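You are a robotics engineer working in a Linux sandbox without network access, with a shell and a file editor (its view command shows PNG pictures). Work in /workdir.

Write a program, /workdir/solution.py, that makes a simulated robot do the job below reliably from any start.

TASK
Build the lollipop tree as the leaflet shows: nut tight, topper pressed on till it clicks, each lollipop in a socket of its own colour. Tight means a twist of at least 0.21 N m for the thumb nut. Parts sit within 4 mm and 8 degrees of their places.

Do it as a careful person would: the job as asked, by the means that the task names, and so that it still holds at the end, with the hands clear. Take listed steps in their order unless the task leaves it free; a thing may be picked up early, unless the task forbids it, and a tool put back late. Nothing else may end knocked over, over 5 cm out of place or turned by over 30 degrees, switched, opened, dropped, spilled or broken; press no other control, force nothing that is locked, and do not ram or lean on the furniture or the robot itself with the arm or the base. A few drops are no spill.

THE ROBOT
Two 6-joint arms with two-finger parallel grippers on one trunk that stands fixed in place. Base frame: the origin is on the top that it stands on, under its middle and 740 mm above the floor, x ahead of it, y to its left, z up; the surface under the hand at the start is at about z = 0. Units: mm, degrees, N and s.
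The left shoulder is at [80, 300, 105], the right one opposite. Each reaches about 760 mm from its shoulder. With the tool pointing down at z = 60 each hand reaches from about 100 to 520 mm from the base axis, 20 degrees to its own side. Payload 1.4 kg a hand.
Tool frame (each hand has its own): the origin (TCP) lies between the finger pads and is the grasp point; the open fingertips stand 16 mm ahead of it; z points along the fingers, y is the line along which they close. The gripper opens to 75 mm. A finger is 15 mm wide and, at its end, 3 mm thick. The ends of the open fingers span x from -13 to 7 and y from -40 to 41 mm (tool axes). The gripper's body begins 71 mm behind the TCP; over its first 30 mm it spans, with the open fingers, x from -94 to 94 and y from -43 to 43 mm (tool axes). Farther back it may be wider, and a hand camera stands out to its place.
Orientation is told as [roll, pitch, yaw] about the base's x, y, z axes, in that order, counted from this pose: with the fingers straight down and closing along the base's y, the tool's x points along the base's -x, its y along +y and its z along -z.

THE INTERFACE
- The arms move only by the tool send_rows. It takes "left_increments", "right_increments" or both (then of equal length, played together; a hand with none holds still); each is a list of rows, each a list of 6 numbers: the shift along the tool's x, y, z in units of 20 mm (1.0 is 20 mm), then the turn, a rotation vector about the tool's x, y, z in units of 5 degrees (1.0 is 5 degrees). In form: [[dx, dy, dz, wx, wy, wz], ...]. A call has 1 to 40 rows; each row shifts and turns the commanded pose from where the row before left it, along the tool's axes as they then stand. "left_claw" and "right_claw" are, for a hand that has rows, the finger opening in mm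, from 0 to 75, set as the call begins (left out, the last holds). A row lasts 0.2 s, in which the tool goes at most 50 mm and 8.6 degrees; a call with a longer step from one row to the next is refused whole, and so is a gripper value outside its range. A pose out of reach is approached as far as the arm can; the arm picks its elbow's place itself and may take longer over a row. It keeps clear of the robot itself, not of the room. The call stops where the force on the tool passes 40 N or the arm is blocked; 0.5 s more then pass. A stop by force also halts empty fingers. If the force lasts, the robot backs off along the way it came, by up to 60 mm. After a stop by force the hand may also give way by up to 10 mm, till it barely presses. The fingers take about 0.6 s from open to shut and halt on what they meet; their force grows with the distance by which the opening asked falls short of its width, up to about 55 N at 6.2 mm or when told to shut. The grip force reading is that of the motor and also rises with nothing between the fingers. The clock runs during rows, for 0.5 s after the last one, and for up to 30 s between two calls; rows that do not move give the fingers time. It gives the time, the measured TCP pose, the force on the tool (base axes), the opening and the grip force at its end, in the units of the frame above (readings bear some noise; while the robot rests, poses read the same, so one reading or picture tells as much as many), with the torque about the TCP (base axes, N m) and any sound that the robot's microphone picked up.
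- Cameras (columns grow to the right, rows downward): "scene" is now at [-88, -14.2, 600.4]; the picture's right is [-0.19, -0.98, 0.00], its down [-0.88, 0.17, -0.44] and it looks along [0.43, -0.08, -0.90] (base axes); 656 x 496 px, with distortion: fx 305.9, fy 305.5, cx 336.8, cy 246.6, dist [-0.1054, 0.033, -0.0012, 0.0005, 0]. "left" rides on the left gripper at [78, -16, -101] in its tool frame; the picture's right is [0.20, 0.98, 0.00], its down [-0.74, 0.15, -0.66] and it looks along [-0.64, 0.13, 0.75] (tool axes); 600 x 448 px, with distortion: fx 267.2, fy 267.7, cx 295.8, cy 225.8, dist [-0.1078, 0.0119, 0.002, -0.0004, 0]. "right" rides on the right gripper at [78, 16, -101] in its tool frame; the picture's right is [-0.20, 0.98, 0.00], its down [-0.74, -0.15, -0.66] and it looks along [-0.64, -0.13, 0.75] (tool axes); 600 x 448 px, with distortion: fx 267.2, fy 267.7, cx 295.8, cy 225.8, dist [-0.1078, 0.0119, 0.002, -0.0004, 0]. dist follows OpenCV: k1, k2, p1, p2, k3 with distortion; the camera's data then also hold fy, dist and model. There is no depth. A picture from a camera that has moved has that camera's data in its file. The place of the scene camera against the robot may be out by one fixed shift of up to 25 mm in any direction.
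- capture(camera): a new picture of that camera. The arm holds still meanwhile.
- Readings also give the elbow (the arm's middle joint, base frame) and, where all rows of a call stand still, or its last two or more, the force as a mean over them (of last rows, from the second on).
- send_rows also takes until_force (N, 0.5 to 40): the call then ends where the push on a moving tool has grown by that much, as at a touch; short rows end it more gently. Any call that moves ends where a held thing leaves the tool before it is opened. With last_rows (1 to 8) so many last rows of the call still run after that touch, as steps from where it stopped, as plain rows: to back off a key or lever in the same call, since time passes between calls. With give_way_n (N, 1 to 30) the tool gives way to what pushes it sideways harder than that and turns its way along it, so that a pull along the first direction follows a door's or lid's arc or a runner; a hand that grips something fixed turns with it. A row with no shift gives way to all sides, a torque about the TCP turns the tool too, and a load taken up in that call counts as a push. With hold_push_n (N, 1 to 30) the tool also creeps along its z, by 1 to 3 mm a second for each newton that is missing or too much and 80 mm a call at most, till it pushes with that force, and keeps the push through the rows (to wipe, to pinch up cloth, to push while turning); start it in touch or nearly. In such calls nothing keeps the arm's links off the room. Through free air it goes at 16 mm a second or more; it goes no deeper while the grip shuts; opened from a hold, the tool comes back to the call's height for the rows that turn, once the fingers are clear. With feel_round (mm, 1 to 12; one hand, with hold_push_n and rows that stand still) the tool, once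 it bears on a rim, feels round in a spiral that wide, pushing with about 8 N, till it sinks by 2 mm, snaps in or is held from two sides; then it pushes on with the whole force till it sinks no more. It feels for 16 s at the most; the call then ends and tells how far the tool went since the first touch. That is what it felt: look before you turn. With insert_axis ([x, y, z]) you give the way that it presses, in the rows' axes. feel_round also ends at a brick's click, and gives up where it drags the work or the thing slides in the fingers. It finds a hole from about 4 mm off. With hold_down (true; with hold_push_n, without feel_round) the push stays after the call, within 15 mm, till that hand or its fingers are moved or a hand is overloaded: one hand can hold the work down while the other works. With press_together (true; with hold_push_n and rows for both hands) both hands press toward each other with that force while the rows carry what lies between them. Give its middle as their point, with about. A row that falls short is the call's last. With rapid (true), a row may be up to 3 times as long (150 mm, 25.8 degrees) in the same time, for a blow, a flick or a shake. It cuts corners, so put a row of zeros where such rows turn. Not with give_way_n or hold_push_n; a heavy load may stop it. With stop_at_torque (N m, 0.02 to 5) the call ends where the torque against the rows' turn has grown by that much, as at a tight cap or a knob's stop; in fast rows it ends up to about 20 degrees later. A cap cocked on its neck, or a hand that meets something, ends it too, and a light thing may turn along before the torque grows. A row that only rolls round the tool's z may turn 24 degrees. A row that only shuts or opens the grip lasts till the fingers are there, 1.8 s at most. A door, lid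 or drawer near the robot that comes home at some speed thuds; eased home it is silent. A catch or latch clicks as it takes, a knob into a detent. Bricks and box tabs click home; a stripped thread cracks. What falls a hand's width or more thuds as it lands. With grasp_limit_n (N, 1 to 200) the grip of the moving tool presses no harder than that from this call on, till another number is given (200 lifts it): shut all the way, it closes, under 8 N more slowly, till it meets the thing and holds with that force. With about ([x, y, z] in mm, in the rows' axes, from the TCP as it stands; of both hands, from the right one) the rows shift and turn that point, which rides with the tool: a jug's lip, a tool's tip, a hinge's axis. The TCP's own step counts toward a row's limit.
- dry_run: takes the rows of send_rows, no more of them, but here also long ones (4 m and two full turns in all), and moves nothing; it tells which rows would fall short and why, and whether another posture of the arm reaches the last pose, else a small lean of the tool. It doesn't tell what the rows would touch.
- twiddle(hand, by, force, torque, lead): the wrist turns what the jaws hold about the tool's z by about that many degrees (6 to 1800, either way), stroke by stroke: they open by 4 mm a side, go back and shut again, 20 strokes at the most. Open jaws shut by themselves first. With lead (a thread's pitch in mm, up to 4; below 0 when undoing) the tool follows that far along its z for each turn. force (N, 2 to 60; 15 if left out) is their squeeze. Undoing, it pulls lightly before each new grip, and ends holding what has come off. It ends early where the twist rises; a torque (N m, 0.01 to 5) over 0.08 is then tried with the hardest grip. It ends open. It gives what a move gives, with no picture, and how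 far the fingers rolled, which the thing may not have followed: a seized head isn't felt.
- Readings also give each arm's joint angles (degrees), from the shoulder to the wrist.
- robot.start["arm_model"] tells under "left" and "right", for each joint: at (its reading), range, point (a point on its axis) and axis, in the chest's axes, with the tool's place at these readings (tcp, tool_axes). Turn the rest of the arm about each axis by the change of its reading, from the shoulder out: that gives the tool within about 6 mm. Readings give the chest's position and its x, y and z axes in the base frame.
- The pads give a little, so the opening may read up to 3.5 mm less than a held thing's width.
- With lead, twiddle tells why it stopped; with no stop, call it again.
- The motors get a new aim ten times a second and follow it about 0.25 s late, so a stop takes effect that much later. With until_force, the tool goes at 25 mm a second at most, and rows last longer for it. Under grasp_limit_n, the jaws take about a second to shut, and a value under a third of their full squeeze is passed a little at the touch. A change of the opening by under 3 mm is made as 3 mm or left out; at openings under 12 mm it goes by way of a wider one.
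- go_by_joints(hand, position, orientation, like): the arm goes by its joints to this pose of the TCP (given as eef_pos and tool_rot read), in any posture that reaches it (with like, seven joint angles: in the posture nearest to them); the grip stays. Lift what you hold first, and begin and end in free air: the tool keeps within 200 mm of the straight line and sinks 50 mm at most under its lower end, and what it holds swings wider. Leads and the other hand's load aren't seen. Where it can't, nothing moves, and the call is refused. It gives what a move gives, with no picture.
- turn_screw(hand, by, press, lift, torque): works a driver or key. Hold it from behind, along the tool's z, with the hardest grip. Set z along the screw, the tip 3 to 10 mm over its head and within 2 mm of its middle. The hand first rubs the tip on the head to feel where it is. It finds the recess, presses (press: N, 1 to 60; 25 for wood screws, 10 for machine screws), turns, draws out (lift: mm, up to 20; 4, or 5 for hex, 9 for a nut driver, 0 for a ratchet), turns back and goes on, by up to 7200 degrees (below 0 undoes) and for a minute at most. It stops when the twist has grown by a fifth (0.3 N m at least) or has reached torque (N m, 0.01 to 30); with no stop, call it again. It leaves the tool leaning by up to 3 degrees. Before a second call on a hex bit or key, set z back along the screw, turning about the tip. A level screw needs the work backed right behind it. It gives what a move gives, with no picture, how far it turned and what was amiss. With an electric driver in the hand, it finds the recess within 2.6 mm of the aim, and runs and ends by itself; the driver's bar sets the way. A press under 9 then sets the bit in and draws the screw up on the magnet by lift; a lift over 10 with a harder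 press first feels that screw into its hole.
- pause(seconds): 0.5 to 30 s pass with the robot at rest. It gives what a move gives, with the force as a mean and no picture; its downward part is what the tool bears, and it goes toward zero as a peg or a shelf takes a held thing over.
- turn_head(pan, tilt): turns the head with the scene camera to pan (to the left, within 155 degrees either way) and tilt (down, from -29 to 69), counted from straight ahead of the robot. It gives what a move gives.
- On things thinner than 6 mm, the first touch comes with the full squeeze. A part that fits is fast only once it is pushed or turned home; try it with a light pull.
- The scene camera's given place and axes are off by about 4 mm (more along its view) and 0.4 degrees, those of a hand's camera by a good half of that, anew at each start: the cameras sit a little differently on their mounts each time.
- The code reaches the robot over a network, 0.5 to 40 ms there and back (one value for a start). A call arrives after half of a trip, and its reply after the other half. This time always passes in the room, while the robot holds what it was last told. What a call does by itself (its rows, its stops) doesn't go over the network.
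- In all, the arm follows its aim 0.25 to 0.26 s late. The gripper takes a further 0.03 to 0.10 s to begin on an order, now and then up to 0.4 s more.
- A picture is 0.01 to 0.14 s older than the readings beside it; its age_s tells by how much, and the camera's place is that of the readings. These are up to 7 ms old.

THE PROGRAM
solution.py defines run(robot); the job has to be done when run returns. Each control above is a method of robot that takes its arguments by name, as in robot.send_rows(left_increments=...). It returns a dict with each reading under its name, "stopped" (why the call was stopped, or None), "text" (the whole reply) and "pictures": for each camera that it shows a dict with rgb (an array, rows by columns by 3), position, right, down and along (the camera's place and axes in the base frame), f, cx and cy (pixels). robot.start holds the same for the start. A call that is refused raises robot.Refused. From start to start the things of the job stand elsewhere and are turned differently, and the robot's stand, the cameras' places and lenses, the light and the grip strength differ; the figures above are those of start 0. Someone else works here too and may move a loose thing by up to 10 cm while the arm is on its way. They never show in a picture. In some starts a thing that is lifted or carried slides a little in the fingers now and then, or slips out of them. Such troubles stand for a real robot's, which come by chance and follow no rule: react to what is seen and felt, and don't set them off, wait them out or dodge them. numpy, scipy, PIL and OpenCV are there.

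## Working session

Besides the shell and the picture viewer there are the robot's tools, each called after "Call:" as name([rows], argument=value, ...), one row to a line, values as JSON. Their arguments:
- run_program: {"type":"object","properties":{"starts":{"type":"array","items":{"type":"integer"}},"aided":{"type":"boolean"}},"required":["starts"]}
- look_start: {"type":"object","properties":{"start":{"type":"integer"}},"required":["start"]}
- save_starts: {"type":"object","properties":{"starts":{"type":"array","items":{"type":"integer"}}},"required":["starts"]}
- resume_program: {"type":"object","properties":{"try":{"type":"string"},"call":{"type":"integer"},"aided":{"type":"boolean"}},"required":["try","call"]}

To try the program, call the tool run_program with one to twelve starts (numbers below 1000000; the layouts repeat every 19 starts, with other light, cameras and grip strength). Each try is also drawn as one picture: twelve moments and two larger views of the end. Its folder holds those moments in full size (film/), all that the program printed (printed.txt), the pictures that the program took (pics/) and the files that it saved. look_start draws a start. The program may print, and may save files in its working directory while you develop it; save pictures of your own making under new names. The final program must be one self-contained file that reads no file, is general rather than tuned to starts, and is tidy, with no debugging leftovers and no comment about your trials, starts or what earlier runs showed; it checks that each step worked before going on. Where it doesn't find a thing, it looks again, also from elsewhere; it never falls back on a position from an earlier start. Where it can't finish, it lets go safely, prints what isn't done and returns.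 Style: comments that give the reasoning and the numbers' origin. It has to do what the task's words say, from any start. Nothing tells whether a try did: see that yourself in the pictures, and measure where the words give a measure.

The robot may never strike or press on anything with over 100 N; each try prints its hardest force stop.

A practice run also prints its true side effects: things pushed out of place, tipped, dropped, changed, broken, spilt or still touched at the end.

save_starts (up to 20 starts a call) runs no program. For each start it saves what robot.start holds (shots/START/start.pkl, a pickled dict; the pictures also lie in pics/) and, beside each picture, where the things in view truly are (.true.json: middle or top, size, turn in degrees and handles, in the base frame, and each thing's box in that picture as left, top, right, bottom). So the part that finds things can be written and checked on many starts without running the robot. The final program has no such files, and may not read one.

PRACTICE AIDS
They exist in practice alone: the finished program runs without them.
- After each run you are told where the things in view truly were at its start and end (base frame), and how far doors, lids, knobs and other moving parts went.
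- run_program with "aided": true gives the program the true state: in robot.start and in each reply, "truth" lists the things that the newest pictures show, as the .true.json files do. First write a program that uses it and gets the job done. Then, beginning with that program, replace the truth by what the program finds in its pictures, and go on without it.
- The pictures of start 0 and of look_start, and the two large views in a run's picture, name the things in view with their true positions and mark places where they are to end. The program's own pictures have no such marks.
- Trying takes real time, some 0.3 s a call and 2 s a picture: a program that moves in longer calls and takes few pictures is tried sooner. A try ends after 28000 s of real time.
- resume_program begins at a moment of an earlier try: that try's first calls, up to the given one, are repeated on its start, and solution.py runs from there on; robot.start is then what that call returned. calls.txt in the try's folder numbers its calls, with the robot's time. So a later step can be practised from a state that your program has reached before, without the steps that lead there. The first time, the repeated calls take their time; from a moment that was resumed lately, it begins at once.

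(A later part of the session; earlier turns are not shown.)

```bash
cd /workdir; cat src/80_handling.py
```

```text
# ----------------------------------------------------------------------------------------------
# Taking things and putting them down
# ----------------------------------------------------------------------------------------------

class Handling(Workplace):
    """The workplace, with the means to move what lies loose on it."""

    def __init__(self, robot):
        super().__init__(robot)
        self.play = 12  # the fingers open at least this much wider than the thing
        self.failed = []  # grasps that came to nothing
        self.searched = None  # the place round which things were last looked for

    def clearances(self, arm, thing, grasps, part, play, wanted=True):
        """For any array of grasps, the least gap round the hand and the way by which it lifts the thing.

        That way is straight up, or else back along the fingers; from a rack it is along the stick.
        """
        others, balls = self.known([thing]), load_balls(thing)
        space, obstacles = Space(arm, others + rest_of(thing, part), width_of(thing, part) + play), Obstacles(others)
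        touching = min(0, obstacles.gap(balls[None, :, :3], balls[:, 3])[0]) - 1.5
        gaps, outs = np.full(grasps.shape[:-2], -99.0), np.zeros(grasps.shape[:-2] + (3,))
        for out in [-thing.axis] if racked(thing) else [Z, -grasps[..., :3, 2]]:
            out = np.broadcast_to(out, outs.shape)
            gap = space.way_gap(approaches(grasps, out), wanted & (gaps < 3) & (out[..., 2] > 0.3))
            for lift in LIFTS[1:]:
                good = gap > 0
                gap[good] -= 99 * (obstacles.gap(balls[:, :3] + lift * out[good][:, None], balls[:, 3]) < touching)
            outs[gap > gaps], gaps = out[gap > gaps], np.maximum(gap, gaps)
        return gaps, outs

    def grasp_scores(self, arm, thing, grasps, part, wanted=True):
        """A score for each grasp: by how clear the hand is, and how unlike it is to those that failed."""
        gaps, outs = self.clearances(arm, thing, grasps, part, self.play, wanted)
        scores = np.where(gaps > LEAST_GAP, 2 * np.minimum(gaps, 6), -99) - askew(thing, grasps, part) - 2 * (outs[..., 2] < 1)
        for failed in self.failed:
            alike = np.exp(2 * (np.sum(grasps[..., :3, :3] * failed[:3, :3], (-1, -2)) - 3))  # 1/e at 40 degrees
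            scores -= 12 * alike * (norm(grasps[..., :3, 3] - failed[:3, 3]) < 25)
        return scores

    def fitting_scores(self, goal, more=()):
        """For each arm, how well the goal is reached in each hold and turn of the grasp."""
        held, costs = holds(goal.thing)
        rated = []
        for arm in self.arms:
            scores = goal.rate(Space(arm, self.known() + list(more), width_of(goal.thing) + 10), held)[0]
            if "tier" in goal.thing.kind:  # its hole fits the post in two ways
                scores = np.maximum(scores, np.roll(scores, len(TURNS) // 2, 1))
            else:  # any turn will do; the fewer are clear, the less the hold may differ from the one meant
                scarce = np.array([0, 30, 12, 4, 1, 0])[np.minimum((scores > 0).sum(1), 5)]
                scores = (scores.max(1) - scarce)[:, None] + np.zeros(len(TURNS))
            rated.append(scores - costs[:, None])
        return rated

    def best_grasp(self, things, rated):
        """Arm, thing and pose of the best grasp from which one of the things can be fitted; or None."""
        best, plan = -40, None
        for thing, (arm, fitting) in product(things, zip(self.arms, rated)):
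            grasps = fitting_grasps(thing, stances(thing))
            scores = self.grasp_scores(arm, thing, grasps, BODY, fitting > -40) + fitting
            if scores.max() > best:
                best, plan = scores.max(), (arm, thing, grasps[np.unravel_index(scores.argmax(), scores.shape)])
        return plan

    def free_spots(self, thing, rated, n=1500):
        """Poses in which a thing could lie clear of all others, and what each is worth as its next place."""
        places = RNG.uniform([70, -520, 0], [520, 520, 0], (n, 3))
        poses = shift(places) @ turn(2, RNG.uniform(0, 360, n)) @ laid_flat(thing.at(turn(1, 90 * (thing.kind in STALKED))))
        balls = load_balls(thing.at(np.eye(4)))
        middles = carry(poses, balls[:, :3])
        room = Obstacles(self.known([thing])).gap(middles, balls[:, 3])
        poses = poses[(room > 18) & self.on_table(middles, 50).all(1)][:250]
        # A place where no arm can take it for fitting is worth the more, the nearer it is to both.
        worth = -20 - np.max([norm(poses[:, :3, 3] - arm.foot) for arm in self.arms], 0) / 10
        turns = slice(18, 19) if thing.kind in STALKED else slice(0, None, 3)  # a lying stick is taken from above
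        if rated is None:  # it will wait there while the tree grows
            worth -= np.maximum(0, 220 - norm(poses[:, :3, 3] - self.tree[0].place)) / 2
        for arm, fitting in zip(self.arms, rated or []):
            space = Space(arm, self.known([thing]), width_of(thing) + 24)
            gaps = space.way_gap(approaches(fitting_grasps(thing, poses)[:, :, turns], Z), fitting[:, turns] > -40)
            # Two holds that will do leave some room for it to roll.
            scores = np.sort(np.where(gaps > 4, 2 * np.minimum(gaps, 6) + fitting[:, turns], -99).reshape(len(poses), -1))
            worth = np.maximum(worth, (2 * scores[:, -1] + np.maximum(scores[:, -2], 0)) / 3)
        cramped = np.max([np.maximum(0, 200 - norm(poses[:, :3, 3] - t.place)) for t in self.room if t.kind == "trunk"], 0)
        return poses, worth - cramped / 5 - norm(poses[:, :3, 3] - thing.place) / 100

    def laying_plan(self, arm, thing, width, held, spots):
        """For each way that a thing is held (tool poses in its frame) and each spot, the tool's pose and a score."""
        space = Space(arm, self.known([thing]), width + 10)
        if thing.kind in STALKED:  # it may lie on any side: the one that keeps the hand off the table and upright
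            rolls = turn(2, np.arange(0, 360, 3.0))
            tools = spots[0] @ rolls[:, None] @ held
            lowest = (carry(tools, space.hand[:, :3])[..., 2] - space.hand[:, 3]).min(-1)
            held = rolls[(np.minimum(lowest, 3) - 10 * tools[..., 2, 2]).argmax(0)] @ held
        poses = spots @ held[:, None]
        gaps = space.way_gap(approaches(poses, Z))
        return poses, np.where(gaps > 0, 2 * np.minimum(gaps, 6), -999)

    def best_shift(self, thing, rated):
        """Score, arm and grasp for laying a thing where it is better taken, with the spots and their worth."""
        spots, worth = self.free_spots(thing, rated)
        best, plan = -300, None
        for arm, part in product(self.arms if len(spots) else [], handles(thing)):
            grasps = any_grasps(thing, part)
            scores = self.grasp_scores(arm, thing, grasps, part)
            good = np.argsort(-scores - RNG.uniform(0, 3, len(scores)))[:16]
            good = good[scores[good] > -40]
            near = np.argsort(-np.where(norm(spots[:, :3, 3] - arm.foot) < 480, worth, -999))[:50]
            if len(good):
                laying = self.laying_plan(arm, thing, width_of(thing, part), inverse(thing.pose) @ grasps[good], spots[near])[1]
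                total = scores[good] + (laying + worth[near]).max(1)
                if total.max() > best:
                    best, plan = total.max(), ((arm, thing, grasps[good[total.argmax()]], part), spots, worth)
        return best, plan

    def reach(self, arm, pose):
        """Takes a hand to the pose from which it goes straight into a tight place, and comes back to."""
        self.park(but=arm)
        self.travel(arm, arm.joints(pose))
        arm.way_back = pose, arm.width + 10 if arm.load else arm.opening

    def finds_as_known(self, thing, view):
        """Places a thing anew by a close view. If it or a neighbour has gone, it looks for them instead."""
        fit = refit(thing, [view], self.known([thing]), (6, 3, 1.2))
        sure, pose = belief(thing, fit), fit.pose
        if thing.kind in STALKED and sure < 0.7:
            sure, pose = surest([(sure, pose), *fits_by_halves(thing.at(pose), [view], self.known([thing]))])
        if thing.kind in STALKED and sure < 0.6 and not rests(thing):
            sure, pose = surest([(sure, pose), fit_stalk(thing, [view], self.known([thing]))])
        log("seen", thing.name, sure, pose[:3, 3] - thing.place)
        # A neighbour that has gone from its place may now lie under the fingers.
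        fresh = self.searched is not None and norm(self.searched - thing.place) < 5
        neighbours = [t for t in self.things if t is not thing and t.kind not in ("leaflet", "rack") and norm(t.place - thing.place) < 220]
        lost = [t for t in neighbours if not fresh and self.gone(t, [view])] + [thing] * int(sure < 0.4)
        self.searched = thing.place if lost else None
        if lost:
            log("lost", [t.name for t in lost])
            self.things = [t for t in self.things if t not in lost]
            self.search(lost[-1].place * [1, 1, 0])
        else:
            thing.pose = pose
        return not lost

    def pick(self, arm, thing, grasp, part=BODY):
        """Takes a thing and lifts it; tells whether it did."""
        width, before = width_of(thing, part), thing.pose
        rooms = [(play, *self.clearances(arm, thing, grasp[None], part, play)) for play in (26, 20, self.play)]
        play, _, (out,) = max(rooms, key=lambda room: min(room[0] / 2, room[1][0] + 4))
        if abs(arm.opening - width - play) > 1:
            arm.claw(width + play)
        self.failed.append(grasp)
        self.reach(arm, shift(HOVER * out) @ grasp)
        if not self.finds_as_known(thing, snap(arm)):
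            return False
        after = thing.pose if "tier" in thing.kind else frame(thing.place, thing.axis, before[:3, 0])
        grasp = after @ inverse(before) @ grasp
        if norm(grasp[:3, 3] - self.failed[-1][:3, 3]) > 3 and self.clearances(arm, thing, grasp[None], part, play)[0][0] < 0:
            return False
        arm.way_back = shift(HOVER * out) @ grasp, arm.opening
        try:
            there = not arm.line(shift(7 * out) @ grasp) and arm.settle(grasp, (0, 0, 8))
        except Barred:
            arm.back_out()
            return False
        if there:
            arm.claw(0)
        log("shut", there, part, out, arm.opening, step_of(inverse(grasp) @ arm.pose), arm.force)
        self.things.remove(thing)
        if not there or not max(1, width - 4.5) < arm.opening < width + 3:
            arm.back_out()
            self.search(thing.place * [1, 1, 0])
            return False
        load = thing.at(inverse(arm.pose) @ thing.pose)
        if part == BODY:  # the fingers have drawn it to their middle
            load.pose = shift(-middle_of(load) * Y) @ load.pose
        if thing.kind in RINGS and load.axis[2] > 0:
            load.pose = end_for_end(load)
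        arm.load, arm.width = load, width
        self.failed.pop()
        arm.back_out()
        return True

    def measure_load(self, arm, views):
        """Finds how the held thing sits in the fingers; tells how sure that is."""
        held, others = arm.held, self.things + self.tree
        if held.kind in STALKED:
            sure, pose = fit_stalk(held, views, others + [arm.as_seen()], arm.pose[:3, 1])
        else:
            if held.kind == "nut":  # over the white tier its wall mirrors that, and only its face looks like brass
                held.solids = [rod((HEIGHTS["nut"] - 0.6) * Z, HEIGHTS["nut"] * Z, width_of(held) / 2, "brass")]
            fit = Fit(held, views, (2, 1, 2, 2, 4, 3), (4, 2, 1), others, arm.pose)
            sure, pose = belief(held, fit), fit.pose
        log("held", sure, (inverse(arm.pose) @ pose - arm.load.pose)[:3, 3], step_of(inverse(arm.pose) @ pose @ inverse(arm.load.pose))[3:], arm.opening)
        if sure > 0.3:
            arm.load.pose = inverse(arm.pose) @ pose
        return sure

    def lay_down(self, arm, spots, worth):
        """Lays the held thing at the best of the spots; from a little higher if the fingers would meet the table."""
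        thing = arm.held
        for drop in (0.5, 6, 15) if len(spots) else ():
            poses, scores = self.laying_plan(arm, thing, arm.width, inverse(arm.load.pose)[None], shift(drop * Z) @ spots)
            if scores.max() > 0:
                break
        else:
            raise Trouble(f"there is no room to lay the {thing.name} down")
        pose = poses[0, (scores[0] + worth).argmax()]
        self.reach(arm, shift(HOVER * Z) @ pose)
        arm.line(shift(7 * Z) @ pose, 8)
        arm.settle(pose, middle_of(arm.load), 1.0)
        thing.pose, arm.load = laid_flat(arm.held), None
        self.things.append(thing)
        arm.back_out()
        log("laid", self.things[-1].place, drop)

    def shift_aside(self, things, rated):
        """Lays one of the things where it is better taken; tells whether there was a grasp for that.

        If need be, it makes do with less room round the fingers and less distance from the robot itself.
        """
        usual = self.room, self.play
        tight = trunk([arm.foot for arm in self.arms], 2) + [t for t in self.room if t.kind != "trunk"], 7
        for self.room, self.play in usual, tight:
            try:
                _, plan = max([self.best_shift(thing, rated) for thing in things] + [(-999, None)], key=lambda plan: plan[0])
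                taken = plan and self.pick(*plan[0])
            finally:
                self.room, self.play = usual
            if taken:
                self.lay_down(plan[0][0], *plan[1:])
            if plan:
                return True
        return False

    def holding_plan(self, thing, rack):
        """The arm that holds a rack down while the other works on this lollipop in it; its pose and force."""
        half, stick = rack.solids[0].half[:2], carry(inverse(rack.pose), [thing.place])[0, :2]
        spots = RNG.uniform(-1, 1, (60000, 2)) * (half - 18)
        points = carry(rack.pose, np.c_[spots, np.full(len(spots), RACK_TOP)])
        ahead, roll = RNG.normal(size=(2, len(spots), 3))
        poses = frame(points, ahead * [0.8, 0.8, 0] - Z, roll) @ shift(-FINGERTIP)
        # The share of the press that holds the stick's place down, against tipping over any edge.
        share = np.minimum((half + spots) / (half + stick), (half - spots) / (half - stick)).min(1)
        other_hand = Thing("hand", [rod(0 * Z, 55 * Z, 45), rod(50 * Z, 300 * Z, 112)], shift(thing.place))
        holder = max(self.arms, key=lambda arm: norm(arm.foot - thing.place))  # the nearer arm has the harder part
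        q = holder.joints(poses)
        lead = holder.lead(q, -Z, points)
        # An arm whose aim is 90 mm off counts as blocked.
        force = np.minimum(12, 78 / norm((forward(q + lead, holder.side) - forward(q, holder.side))[:, :3, 3]))
        scores = np.minimum(share * force, 3.5) * np.minimum(norm(spots - stick), 70)
        good = np.flatnonzero((spare(q) > 3) & (spare(q + lead * force[:, None]) > 0) & (poses[:, 2, 2] < -0.58))
        good = good[np.argsort(-scores[good])][:3000]
        good = good[Space(holder, [other_hand, rack], 0).way_gap(shift([8 * Z]) @ poses[good, None]) > 4]
        good = good[Space(holder, self.known([rack]), 0).way_gap(shift([0 * Z, 45 * Z]) @ poses[good, None]) > 10]
        if not len(good):
            raise Trouble("no hand can hold the rack down")
        log("hold", stick, spots[good[0]], share[good[0]], force[good[0]], poses[good[0], :3, 2])
        return holder, poses[good[0]], force[good[0]]

    def work_loose(self, thing, rack):
        """Walks a wedged lollipop along the crack that it is in, into the next hole.

        The wood grips the stick with about 10 N, and the rack weighs 1.5, so pulling would only lift
        the rack. One hand holds that down, and the other twists the stick to and fro: each twist
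        lets it creep by about a millimetre.
        """
        holder, pose, force = self.holding_plan(thing, rack)
        arm, held = holder.partner, shift((-7, 0, -6)) @ turn(1, 5)  # deep in the fingers, or it would work out of them
        way, swings = to_hole(thing, rack), turn(2, 30 * np.sin(np.linspace(0, 2 * np.pi, 29)))
        holder.claw(0)
        self.reach(holder, shift(45 * Z) @ pose)
        holder.line(shift(10 * Z) @ pose)
        holder.settle(shift(3 * Z) @ pose, FINGERTIP)
        rest = shift(-2 * Z) @ holder.aim
        # The fingers close along the rack's length: that way the stick tips easily, and they keep it upright.
        turns = frame(thing.place, thing.axis, rack.pose[:3, 1]) @ turn(2, [0, 180, 10, -10, 170, 190, 20, -20, 160, 200])
        ways = turns[:, None] @ swings[::7] @ inverse(held)
        gaps = Space(arm, self.known([thing]) + [holder.as_seen()], 45).way_gap(np.concatenate([ways, shift(40 * Z) @ ways], 1))
        log("twister", gaps, way)
        if gaps.max() < 10:
            raise Trouble("no hand has room to twist the wedged lollipop")
        stance = turns[(gaps >= min(gaps.max(), 20)).argmax()]
        arm.claw(45)
        self.travel(arm, arm.joints(shift(40 * Z) @ stance @ inverse(held)))
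        home = thing.place.copy()
        for share in np.linspace(0.4, 1, 5):  # the ball works out of the fingers, so it is taken anew now and then
            holder.press(rest, -force * Z, FINGERTIP)  # a stop by force will have ended the press
            fit = Fit(Thing("ball", thing.solids[:1], thing.pose), [snap(arm)], (6, 6, 1, 1, 1, 1), (10, 4, 1.5), self.hands())
            log("ball", fit.quality, fit.pose[:3, 3] - home, tru(arm.robot, thing.name, thing.place))
            if fit.quality < 0.4:
                break
            stance[:3, 3] = fit.pose[:3, 3]
            grasp = stance @ inverse(held)
            arm.way_back = shift(40 * Z) @ grasp, 45
            stopped = arm.line(shift(7 * Z) @ grasp) or not arm.settle(grasp) or arm.claw(0)
            for _ in range(2):
                if not stopped and arm.opening > width_of(thing) - 5:
                    stopped = arm.follow(shift(home + share * way - stance[:3, 3] - 2 * Z) @ stance @ swings @ inverse(held))
                    snap(arm)
                    log("twist", stopped and stopped[:70], (arm.pose @ held)[:3, 3] - home, arm.force, arm.torque * 10, arm.opening, np.array(arm.reply[holder.name + "_wrist_force"]), np.array(arm.reply[holder.name + "_eef_pos"]), tru(arm.robot, thing.name, thing.place))
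            thing.pose[:2, 3] = stance[:2, 3] = (arm.pose @ held)[:2, 3]
            arm.way_back = shift(40 * Z) @ stance @ inverse(held), 45
            arm.back_out()
        holder.press(rest, 0 * Z, FINGERTIP)
        holder.back_out()
        self.things.remove(thing)
        views = self.look_at(rack.place + 40 * Z, 2, (220, 300), (45, 85))
        rack.pose = refit(rack, views, self.known([rack]), (16, 8, 4, 2)).pose
        self.update(views)
        log("rack", rack.place, bearing(rack.pose[:3, 0]), [(t.place, to_hole(t, rack)) for t in self.things if racked(t)])

    def walled_in(self):
        """The lollipops, and the topper, that no hand could take once the tree is up."""
        crown = Thing("crown", [rod(40 * Z, 145 * Z, 108), rod(145 * Z, 215 * Z, 80)], self.tree[0].pose)
        near = [thing for thing in self.things if thing.kind in STALKED and norm(thing.place - crown.place) < 260]
        self.room.append(crown)
        walled = [thing for thing in near if all(self.grasp_scores(arm, thing, any_grasps(thing, part), part).max() < -20
                                                 for arm, part in product(self.arms, handles(thing)))]
        self.room.remove(crown)
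        return walled

    def fetch(self, goal):
        """Gets the goal's part into a hand, held so that it can be fitted; gives that arm."""
        rated = self.fitting_scores(goal)
        if max(scores.max() for scores in rated) < -40:
            raise Trouble(f"no hand can reach the place of the {goal.thing.name}")
        for _ in range(8):
            things = [thing for thing in self.things if thing.name == goal.thing.name]
            plan = self.best_grasp(things, rated)
            if not things:
                self.search()
                if not any(thing.name == goal.thing.name for thing in self.things):
                    break
            elif plan:
                if self.pick(*plan):
                    return plan[0]
            elif not self.shift_aside(things, rated):
                neighbours = [t for t in self.things if t not in things and t.kind not in ("rack", "leaflet")
                              and any(norm(t.place - thing.place) < 130 for thing in things)]
                if not self.shift_aside(neighbours, None):
                    break
        raise Trouble(f"the {goal.thing.name} couldn't be found or taken")
```

```bash
cd /workdir; cat src/90_job.py; cat dev/e15.py
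```

```text
# ----------------------------------------------------------------------------------------------
# The job
# ----------------------------------------------------------------------------------------------

class Job(Builder):
    """The steps in the leaflet's order, each checked, and tried again where it failed."""

    TRIES = 5

    def __init__(self, robot):
        super().__init__(robot)
        self.undone = ["the sleeves and tiers", "the nut", "the topper", "the lower lollipops", "the upper lollipops"]

    def free_hands(self):
        """Backs both hands out and lays down what they hold."""
        for arm in self.arms:
            arm.back_out()
        for arm in self.arms:
            if arm.load:
                self.lay_down(arm, *self.free_spots(arm.held, None))

    def recover(self):
        """Gets back to empty hands, and to knowing where the tree and the loose parts are."""
        near = min((arm.pose[:3, 3] for arm in self.arms), key=lambda place: place[2]) * [1, 1, 0]
        self.free_hands()
        self.measure_tree()
        if self.missing():
            self.search(near)

    def attempt(self, step, *arguments):
        failed = False
        for _ in range(self.TRIES):
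            try:
                if failed:
                    self.recover()
                return step(*arguments)
            except (Trouble, ValueError) as trouble:  # the second is a fit that had nothing to go by
                print(f"Trying again: {trouble}.")
                log("TROUBLE", trouble, [(f.name, f.lineno) for f in _tb.extract_tb(trouble.__traceback__)][1:])
                failed, reason = True, str(trouble)
        raise Trouble(reason)

    def confirm(self, goal, views):
        """Whether a part sits in its seat; where these views don't show that, it looks from elsewhere."""
        return views and self.sits(goal, views) or self.sits(goal, self.look_at(goal.seat[:3, 3], 2, (170, 240), (20, 60)))

    def fit(self, goal):
        """Gets a part into its seat, and sees that it is there."""
        views = (self.plant if goal.thing.kind in STALKED else self.slip_on)(goal)
        # The short sleeve is red on red and can't be seen; the height of the tier on it tells.
        if goal.thing.kind != "short sleeve" and self.confirm(goal, views) is False:
            self.tree.pop()
            raise Trouble(f"the {goal.thing.name} isn't in its seat")
        ck(self, goal.thing.kind.replace(" ", ""))

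    def make_room(self):
        """Lays aside what would be out of reach later."""
        for _ in range(8):
            if not self.shift_aside(self.walled_in(), None):
                break

    def stack(self):
        """The sleeves and the tiers."""
        self.attempt(self.make_room)
        self.attempt(self.measure_post)
        z = HEIGHTS["base"]
        for thing in sleeve("short sleeve"), tier("large tier"), sleeve("long sleeve"), tier("small tier"):
            self.attempt(self.fit, Goal(thing, self.tree[0], shift(z * Z), STUD_TOP + 5 - z, (0, 12, 25, 40)))
            z += HEIGHTS[thing.kind]

    def fasten(self):
        """The nut."""
        self.attempt(self.fit, Goal(nut(), self.tree[0], shift(THREAD_TOP * Z), STUD_TOP + 4 - THREAD_TOP, (0, 12)))
        self.attempt(self.screw, Goal(nut(), self.tree[0], shift(STACK_TOP * Z), STUD_TOP + 8 - STACK_TOP))
        self.attempt(self.measure_tree)
        ck(self, "tight")

    def crown(self):
        """The topper. Its place is given on the upper tier, which the cameras can see, and lined up by the nut."""
        upper, thing = self.tiers[1], topper()
        hub = HEIGHTS[upper.kind]
        pose = shift(Z * (hub + STUD_TOP - STACK_TOP - TOPPER_DEPTH + length_of(thing))) @ FLIP
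        mark = rod(Z * hub, Z * (hub + HEIGHTS["nut"]), width_of(nut()) / 2, "brass")
        goal = Goal(thing, upper, pose, TOPPER_DEPTH + 4, mark=mark)

        def set_and_press():
            if self.tree[-1].kind == "topper" and self.confirm(goal, []) is False:  # a failed press took it off
                self.tree.pop()
            if self.tree[-1].kind != "topper":
                self.fit(goal)
            self.press_topper()

        self.attempt(set_and_press)
        self.attempt(self.measure_tree)
        ck(self, "pressed")

    def empty_sockets(self, goals):
        """Those of the goals whose seats are empty when the tree is looked at from round about."""
        self.measure_tree()
        views = self.look_at(self.tiers[1].place, 3, (200, 260), (30, 65))
        empty = [goal for goal in goals if self.sits(goal, views) is False and self.confirm(goal, []) is False]
        self.tree = [thing for thing in self.tree if all(norm(thing.place - goal.seat[:3, 3]) > 10 for goal in empty)]
        return empty

    def fill(self, tier):
        """A tier's lollipops; gives the goals that are left. One that fails doesn't hold up the others."""
        goals = left = self.socket_goals(tier)
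        for _ in range(2):
            for goal in left:
                try:
                    self.attempt(self.fit, goal)
                except Trouble as trouble:
                    print(f"Leaving it for now: {trouble}.")
                    self.attempt(self.recover)
            left = self.attempt(self.empty_sockets, goals)
            if not left:
                break
        return left

    def build(self):
        for arm in self.arms:  # straight up and back from where they wait, which is clear of everything
            arm.sweep([arm.q - [0, 25, 0, 0, 0, 0], np.r_[arm.q[0], PARKED[1:]]])
        for tries_left in (2, 1, 0):
            try:
                self.survey()
                break
            except Trouble:
                if not tries_left:
                    raise
        if self.missing():
            self.search()
        ck(self, "survey")
        for step in self.stack, self.fasten, self.crown:
            step()
            self.undone.pop(0)
        for thing in self.tiers:
            left = self.fill(thing)
            self.undone.pop(0)
            self.undone += [f"a {goal.thing.name} in the {thing.name}" for goal in left]

    def finish(self):
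        """Lets go of everything and takes the hands clear, as far as that can be done."""
        for step in self.free_hands, self.park:
            try:
                step()
            except Trouble as trouble:
                print(f"While clearing the hands: {trouble}.")
        print("Not done: " + "; ".join(self.undone) if self.undone else "The tree is built.")


def main(robot):
    job = Job(robot)
    try:
        job.build()
    except Trouble as trouble:
        print(f"Giving up: {trouble}.")
    finally:
        job.finish()
def experiment(robot, w):
    if w is None:
        w = Job(robot); w.survey(); ck(w, 'survey')
    w.play = 12; w.searched = None; w.failed = []
    for a in w.arms: a.width = 0; a.aim = a.read
    thing = [t for t in w.things if wedged_in(t, w.things)][0]; rack = wedged_in(thing, w.things); self = w
    arm = w.arms[0]
    way = to_hole(thing, rack); along = rack.pose[:3, 0] * np.sign(way @ rack.pose[:3, 0])
    entry = thing.place + thing.axis * (RACK_TOP - thing.place[2]) / thing.axis[2]
    end = rack.solids[0].half[0] - (entry - rack.place) @ along
    log('way', way, end)
    ROLL = 8
    best = []
    for s in (1, -1):
        # the fingertips' middle
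        down = Rotation.from_rotvec(np.cross(Z, along) * ROLL, degrees=True).apply(-Z)
        tips = frame(entry + along * (end - 30) + way - (way @ along) * along + 0 * Z, down, s * np.cross(Z, along)) @ turn(1, -10)
        pose = shift(1.0 * Z) @ tips @ shift(-FINGERTIP)
        best.append((Space(arm, self.known([thing, rack]), 75).way_gap(shift([0 * Z, 40 * Z, 80 * Z]) @ pose[None, None])[0], pose))
    log('gaps', [b[0] for b in best])
    pose = max(best, key=lambda b: b[0])[1]
    arm.claw(75); w.reach(arm, shift(80 * Z) @ pose); snap(arm)
    arm.line(shift(8 * Z) @ pose); arm.settle(pose, FINGERTIP); snap(arm)
    o = arm.partner
    q, eyes = w.viewpoints(o, [entry + 20 * Z], (150, 260), (8, 35), [])
    sc = np.abs(unit(eyes - entry) @ rack.pose[:3, 1]); log('watch', len(q), sc.max() if len(q) else 0)
    if len(q): w.travel(o, q[sc.argmax()]); snap(o)
    for op in (66, 58, 50, 44, 38, 33, 28, 24, 20, 16):
        aim = shift((0, 0, 0)) @ pose
        pose_k = shift(along * (66 - max(op, 26)) * 0.4 - Z * (66 - max(op, 26)) * 0.07) @ pose
        stopped = arm.play([forward(arm.joints(pose_k), arm.side)] * 3, op)
        snap(arm); snap(o)
        log('op', op, stopped, arm.opening, arm.reply[arm.name + '_grip_force'], (arm.pose - pose)[:3, 3], arm.force, tru(robot, thing.name, thing.place))
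    arm.claw(60); snap(arm); snap(o); log('open', tru(robot, thing.name, thing.place))
    arm.way_back = shift(80 * Z) @ arm.pose, 60; arm.back_out(); snap(arm); snap(o)
    w.park()
```

```bash
cd /workdir; cat dev/lib.py; cat dev/build.sh; cat dev/sub.py; cat /tmp/t34.py; ls runs | tail -40; cat runs/049*/log.txt
```

```text
import glob,pickle,time,sys,os
for _f in sorted(glob.glob('/workdir/src/*.py')): exec(compile(open(_f).read(),_f,'exec'))
np.set_printoptions(linewidth=200,suppress=True,precision=2)
def readlog(run):
    run=run if '/' in run else '/workdir/runs/'+run
    L=pickle.load(open(run+'/log.pkl','rb')); files=sorted(glob.glob(run+'/pics/*.png'),key=lambda f:int(os.path.basename(f).split('_')[0]))
    for c in L[0][2]['pictures']: L[0][2]['pictures'][c]['file']=f'{run}/pics/000_{c}.png'
    files=[f for f in files if not os.path.basename(f).startswith('000')]
    for n,kw,r in L[1:]:
        for c in (r.get('pictures') or {}):
            f=files.pop(0); assert f.endswith(c+'.png'),(f,c); r['pictures'][c]['file']=f
    return L
def pic(p): return dict(p,rgb=cv2.imread(p['file'])[...,::-1].copy())
class _R: pass
def survey(run,cal=True):
    L=readlog(run); R=_R(); R.start=L[0][2]; arms=[Arm(R,n) for n in('left','right')]; V=[];S=[];head=Head(R);truth={}
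    for n,kw,r in L[1:]:
        if n=='capture':
            c=kw['camera']
            if c=='scene': S.append(View(pic(r['pictures'][c]),head))
            else: V.append(View(pic(r['pictures'][c]),arms[c=='right']))
        else:
            for a in arms: a.note(r)
        for t in r.get('truth') or []: truth[(t['name'],)+tuple(t['centre'])]=t
    return arms,head,V,S,list(truth.values())
def centre(t): return t.place+t.axis*{'lollipop':32.4,'short sleeve':11,'long sleeve':22.5,'large tier':15,'small tier':15}.get(t.kind,0)
def versus(things,T):
    E=[]
    for t in things:
        c=[np.array(u['centre'])-centre(t) for u in T if u['name']==t.name]
        if c and min(norm(np.array(c)))<25: E.append(np.r_[centre(t),-min(c,key=norm)])
    return np.array(E)
def rigid(E):
    A=np.c_[np.r_[np.c_[np.ones(len(E)),np.zeros(len(E)),-E[:,1],E[:,0]],np.c_[np.zeros(len(E)),np.ones(len(E)),E[:,0],E[:,1]]]]; b=np.r_[E[:,3],E[:,4]]; w=np.ones(len(b))
    for _ in range(5): s=np.linalg.lstsq(A*w[:,None],b*w,rcond=None)[0]; w=1/np.sqrt(1+(A@s-b)**2)
    return s*[1,1,57.3,1000],np.median(abs(A@s-b))
def make(kind,colour,pose,h):
    t={'lollipop':lambda:lollipop(colour),'topper':topper,'nut':nut,'base':base,'leaflet':leaflet,'rack':lambda:rack(192 if h>85 else 144)}.get(kind,lambda:(tier if 'tier' in kind else sleeve)(kind))()
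    return t.at(pose)
def save(rows,f='/tmp/a.png'):
    rows=[np.hstack([np.pad(i,((0,max(j.shape[0] for j in r)-i.shape[0]),(0,0),(0,0))) for i in r]) for r in rows if len(r)]; w=max(r.shape[1] for r in rows)
    cv2.imwrite(f,np.vstack([np.pad(r,((0,0),(0,w-r.shape[1]),(0,0))) for r in rows])[...,::-1])
def tile(L,n,f='/tmp/a.png'): save([L[i:i+n] for i in range(0,len(L),n)],f)
def ortho(V,z,x0,x1,y0,y1,s,fn=None):
    xs=np.arange(x1,x0,-1/s); ys=np.arange(y1,y0,-1/s)
    P=np.stack(np.broadcast_arrays(xs[:,None],ys[None,:],float(z)),-1); L=[]
    for v in V:
        uv=v.pixels(P); im=sample(fn(v) if fn else v.rgb,uv).astype(np.float32); im[sample(v.free,uv,False)==0]=np.nan; L.append(im)
    import warnings; warnings.simplefilter('ignore')
    return np.nan_to_num(np.nanmedian(L,0))
def label(im,t,p=(4,14)): im=np.ascontiguousarray(im); cv2.putText(im,str(t),p,0,.45,(0,255,255)); return im
def show(t,v,size=300,half=None,reach=1.5,others=(),text='',at=None):
    a,b=t.bounds(); c=(a+b)/2 if at is None else at; half=half or norm(b-a)/2; u=v.pixels(c); s=size/2/(half*v.scale(c)*1.1)
    im=cv2.warpAffine(v.rgb,np.array([[s,0,size/2-s*u[0]],[0,s,size/2-s*u[1]]]),(size,size),flags=cv2.INTER_CUBIC)
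    if reach:
        e=Edges(t,v,reach,others)
        for p,q,w in zip(v.pixels(carry(t.pose,e.points)),e.pixels,e.strength):
            cv2.circle(im,tuple(((p-u)*s+size/2).round().astype(int).tolist()),1,(0,255,255) if w>.3 else (0,0,255),-1)
            if w>.3: cv2.circle(im,tuple(((q-u)*s+size/2).round().astype(int).tolist()),0,(255,255,255),-1); cv2.line(im,tuple(((p-u)*s+size/2).round().astype(int).tolist()),tuple(((q-u)*s+size/2).round().astype(int).tolist()),(0,255,0))
    return label(im,text)
def state(k):
    arms,head,V,S,T=survey(f'006_start{k}'); C=Calibration.__new__(Calibration); C.arms,C.head,C.views=arms,head,V+S
    C.x,th=pickle.load(open(f'/tmp/st{k}.pkl','rb')); C.apply()
    return arms,V,S,T,[make(*t) for t in th],C
exec(open('/workdir/dev/hook.py').read().split('def _resume')[0])
np.set_printoptions(linewidth=200,suppress=True,precision=2)
def ckl(f): return ck_load(sorted(glob.glob('/workdir/runs/'+f))[-1])
def plane(v,o,a,b,ra,rb,s,grid=10):
    A=np.arange(ra[0],ra[1],1/s); B=np.arange(rb[1],rb[0],-1/s); im=sample(v.rgb,v.pixels(o+A[None,:,None]*a+B[:,None,None]*b)).copy()
    for g in range(int(np.ceil(rb[0]/grid))*grid,int(rb[1]),grid):
        r=int((rb[1]-g)*s); im[min(r,len(im)-1),::6]=(0,255,255); cv2.putText(im,str(g),(0,r),0,.35,(0,255,0))
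    for g in range(int(np.ceil(ra[0]/grid))*grid,int(ra[1]),grid): im[::6,int((g-ra[0])*s)]=(0,255,255)
    return im
def replay(run,w,a=1,b=None,L=None):
    """views (by call) of a run under w's calibration; leaves the arms as at call b"""
    L=L or readlog(run); V={}
    for i,(n,kw,r) in list(enumerate(L))[:b]:
        if n=='capture':
            c=kw['camera']
            if i>=a: V[i]=View(pic(r['pictures'][c]),w.head if c=='scene' else w.arms[c=='right'],w.arms if c=='scene' else [w.arms[c=='right']])
        elif n=='send_rows': w.arms['right_increments' in kw].note(r)
    return V
SURVEYS={0:'023_start0',**{k:f'030_start{k}' for k in range(1,11)},**{k:f'031_start{k}' for k in (3,6,7,9,11,12,13,14,15,16,17,18)}}
def surveyed(k):
    run=SURVEYS[k]; f=sorted(glob.glob(f'/workdir/runs/{run}/ck_*_survey.pkl'))[0]; w=ck_load(f)
    return w,list(replay(run,w,1,int(f.split('ck_')[1].split('_')[0])+1).values())
def draw(im,t,x1,y1,s,col=(0,255,255)):
    for so in t.solids:
        P=carry(t.pose,so.corners if so.corners is not None else ring(so.skin,0)+so.pose[:3,3]); P=np.c_[(y1-P[:,1])*s,(x1-P[:,0])*s]
        cv2.polylines(im,[cv2.convexHull(P.round().astype(np.int32))],True,col,1)
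#!/bin/bash
# build.sh [dev files...]
cd /workdir; cat src/*.py > solution.py; for f in "$@"; do cat dev/$f >> solution.py; done; python -c "import ast;ast.parse(open('solution.py').read())" && wc -l solution.py
def sub(f,a,b):
    f='/workdir/src/'+[x for x in __import__('os').listdir('/workdir/src') if x.startswith(f)][0]
    s=open(f).read(); assert s.count(a)==1,(f,a,s.count(a)); open(f,'w').write(s.replace(a,b))
def cut(f,a,b,new):
    "replace from the start of a up to the start of b (None: the end)"
    f='/workdir/src/'+[x for x in __import__('os').listdir('/workdir/src') if x.startswith(f)][0]
    s=open(f).read(); assert s.count(a)==1,(f,a,s.count(a)); i=s.index(a); j=s.index(b,i+1) if b else len(s); open(f,'w').write(s[:i]+new+s[j:])
exec(open('/workdir/dev/lib.py').read())
fs=sorted(glob.glob(f'/workdir/runs/{sys.argv[1]}_start0/pics/*{sys.argv[2]}.png'))[:16]
a,b,c,d,z=eval(sys.argv[3]) if len(sys.argv)>3 else (0,448,0,600,.6)
tile([label(cv2.resize(cv2.imread(f)[a:b,c:d,::-1],None,fx=z,fy=z,interpolation=cv2.INTER_CUBIC),f[29:]) for f in fs],4)
031_start13
031_start14
031_start15
031_start16
031_start17
031_start18
031_start3
031_start6
031_start7
031_start9
032_start0
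033_start0
034_start0
035_start0
036_start0
037_start0
038_start0
039_start0
040_start0
041_start0
042_start0
043_start0
044_start0
045_start0
046_start0
047_start0
048_start0
049_start0
050_start20
050_start21
050_start22
050_start23
050_start24
050_start25
050_start27
050_start29
050_start32
050_start33
050_start34
050_start37
60 way [13.3 -0.3  0. ] 37.21
60 gaps [np.float64(12.089270253257482), np.float64(12.332473588144637)]
66 watch 11 0.88
71 op 66 None 66.0 0.0 [-0.7  0.6 -1.5] [-1.  -0.8  0.3] (array([348., 326.,  51.]), 108.0, 0)
74 op 58 None 57.9 0.1 [ 2.3  0.7 -2. ] [-1.2 -0.5 -0.9] (array([348., 326.,  51.]), 108.0, 0)
77 op 50 None 50.4 0.6 [ 5.3  1.8 -1. ] [-2.8 -0.5 -2.6] (array([351., 331.,  51.]), 113.0, 5)
80 op 44 None 44.4 0.1 [ 7.9  1.6 -2.4] [-1.   0.5  0.7] (array([353., 340.,  51.]), 106.0, 11)
83 op 38 None 38.4 0.1 [11.3  2.  -2.4] [ 0.2 -0.6  0.7] (array([356., 343.,  49.]), 98.0, 19)
86 op 33 None 33.6 0.0 [13.5  1.7 -1.9] [-0.9 -0.1  0.3] (array([358., 347.,  48.]), 100.0, 23)
89 op 28 None 28.5 0.1 [15.2  1.2 -2. ] [-0.7  0.2  0.9] (array([358., 350.,  47.]), 94.0, 27)
92 op 24 None 24.6 0.0 [16.9  1.1 -1.5] [-1.1 -0.5  1.1] (array([360., 352.,  46.]), 92.0, 31)
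95 op 20 stopped in row 2 (left hand): the force on the tool passed its limit at 40 N (the readings are from after the stop); the commanded pose is now the measured one 22.2 20.6 [22.5  1.2  0.3] [-0.5  0.7 -0.6] (array([362., 348.,  45.]), 105.0, 35)
98 op 16 None 21.9 52.6 [18.4  4.1  0.1] [-0.5  4.5  4.1] (array([356., 350.,  44.]), 110.0, 41)
101 open (array([356., 348.,  41.]), 111.0, 41)
```

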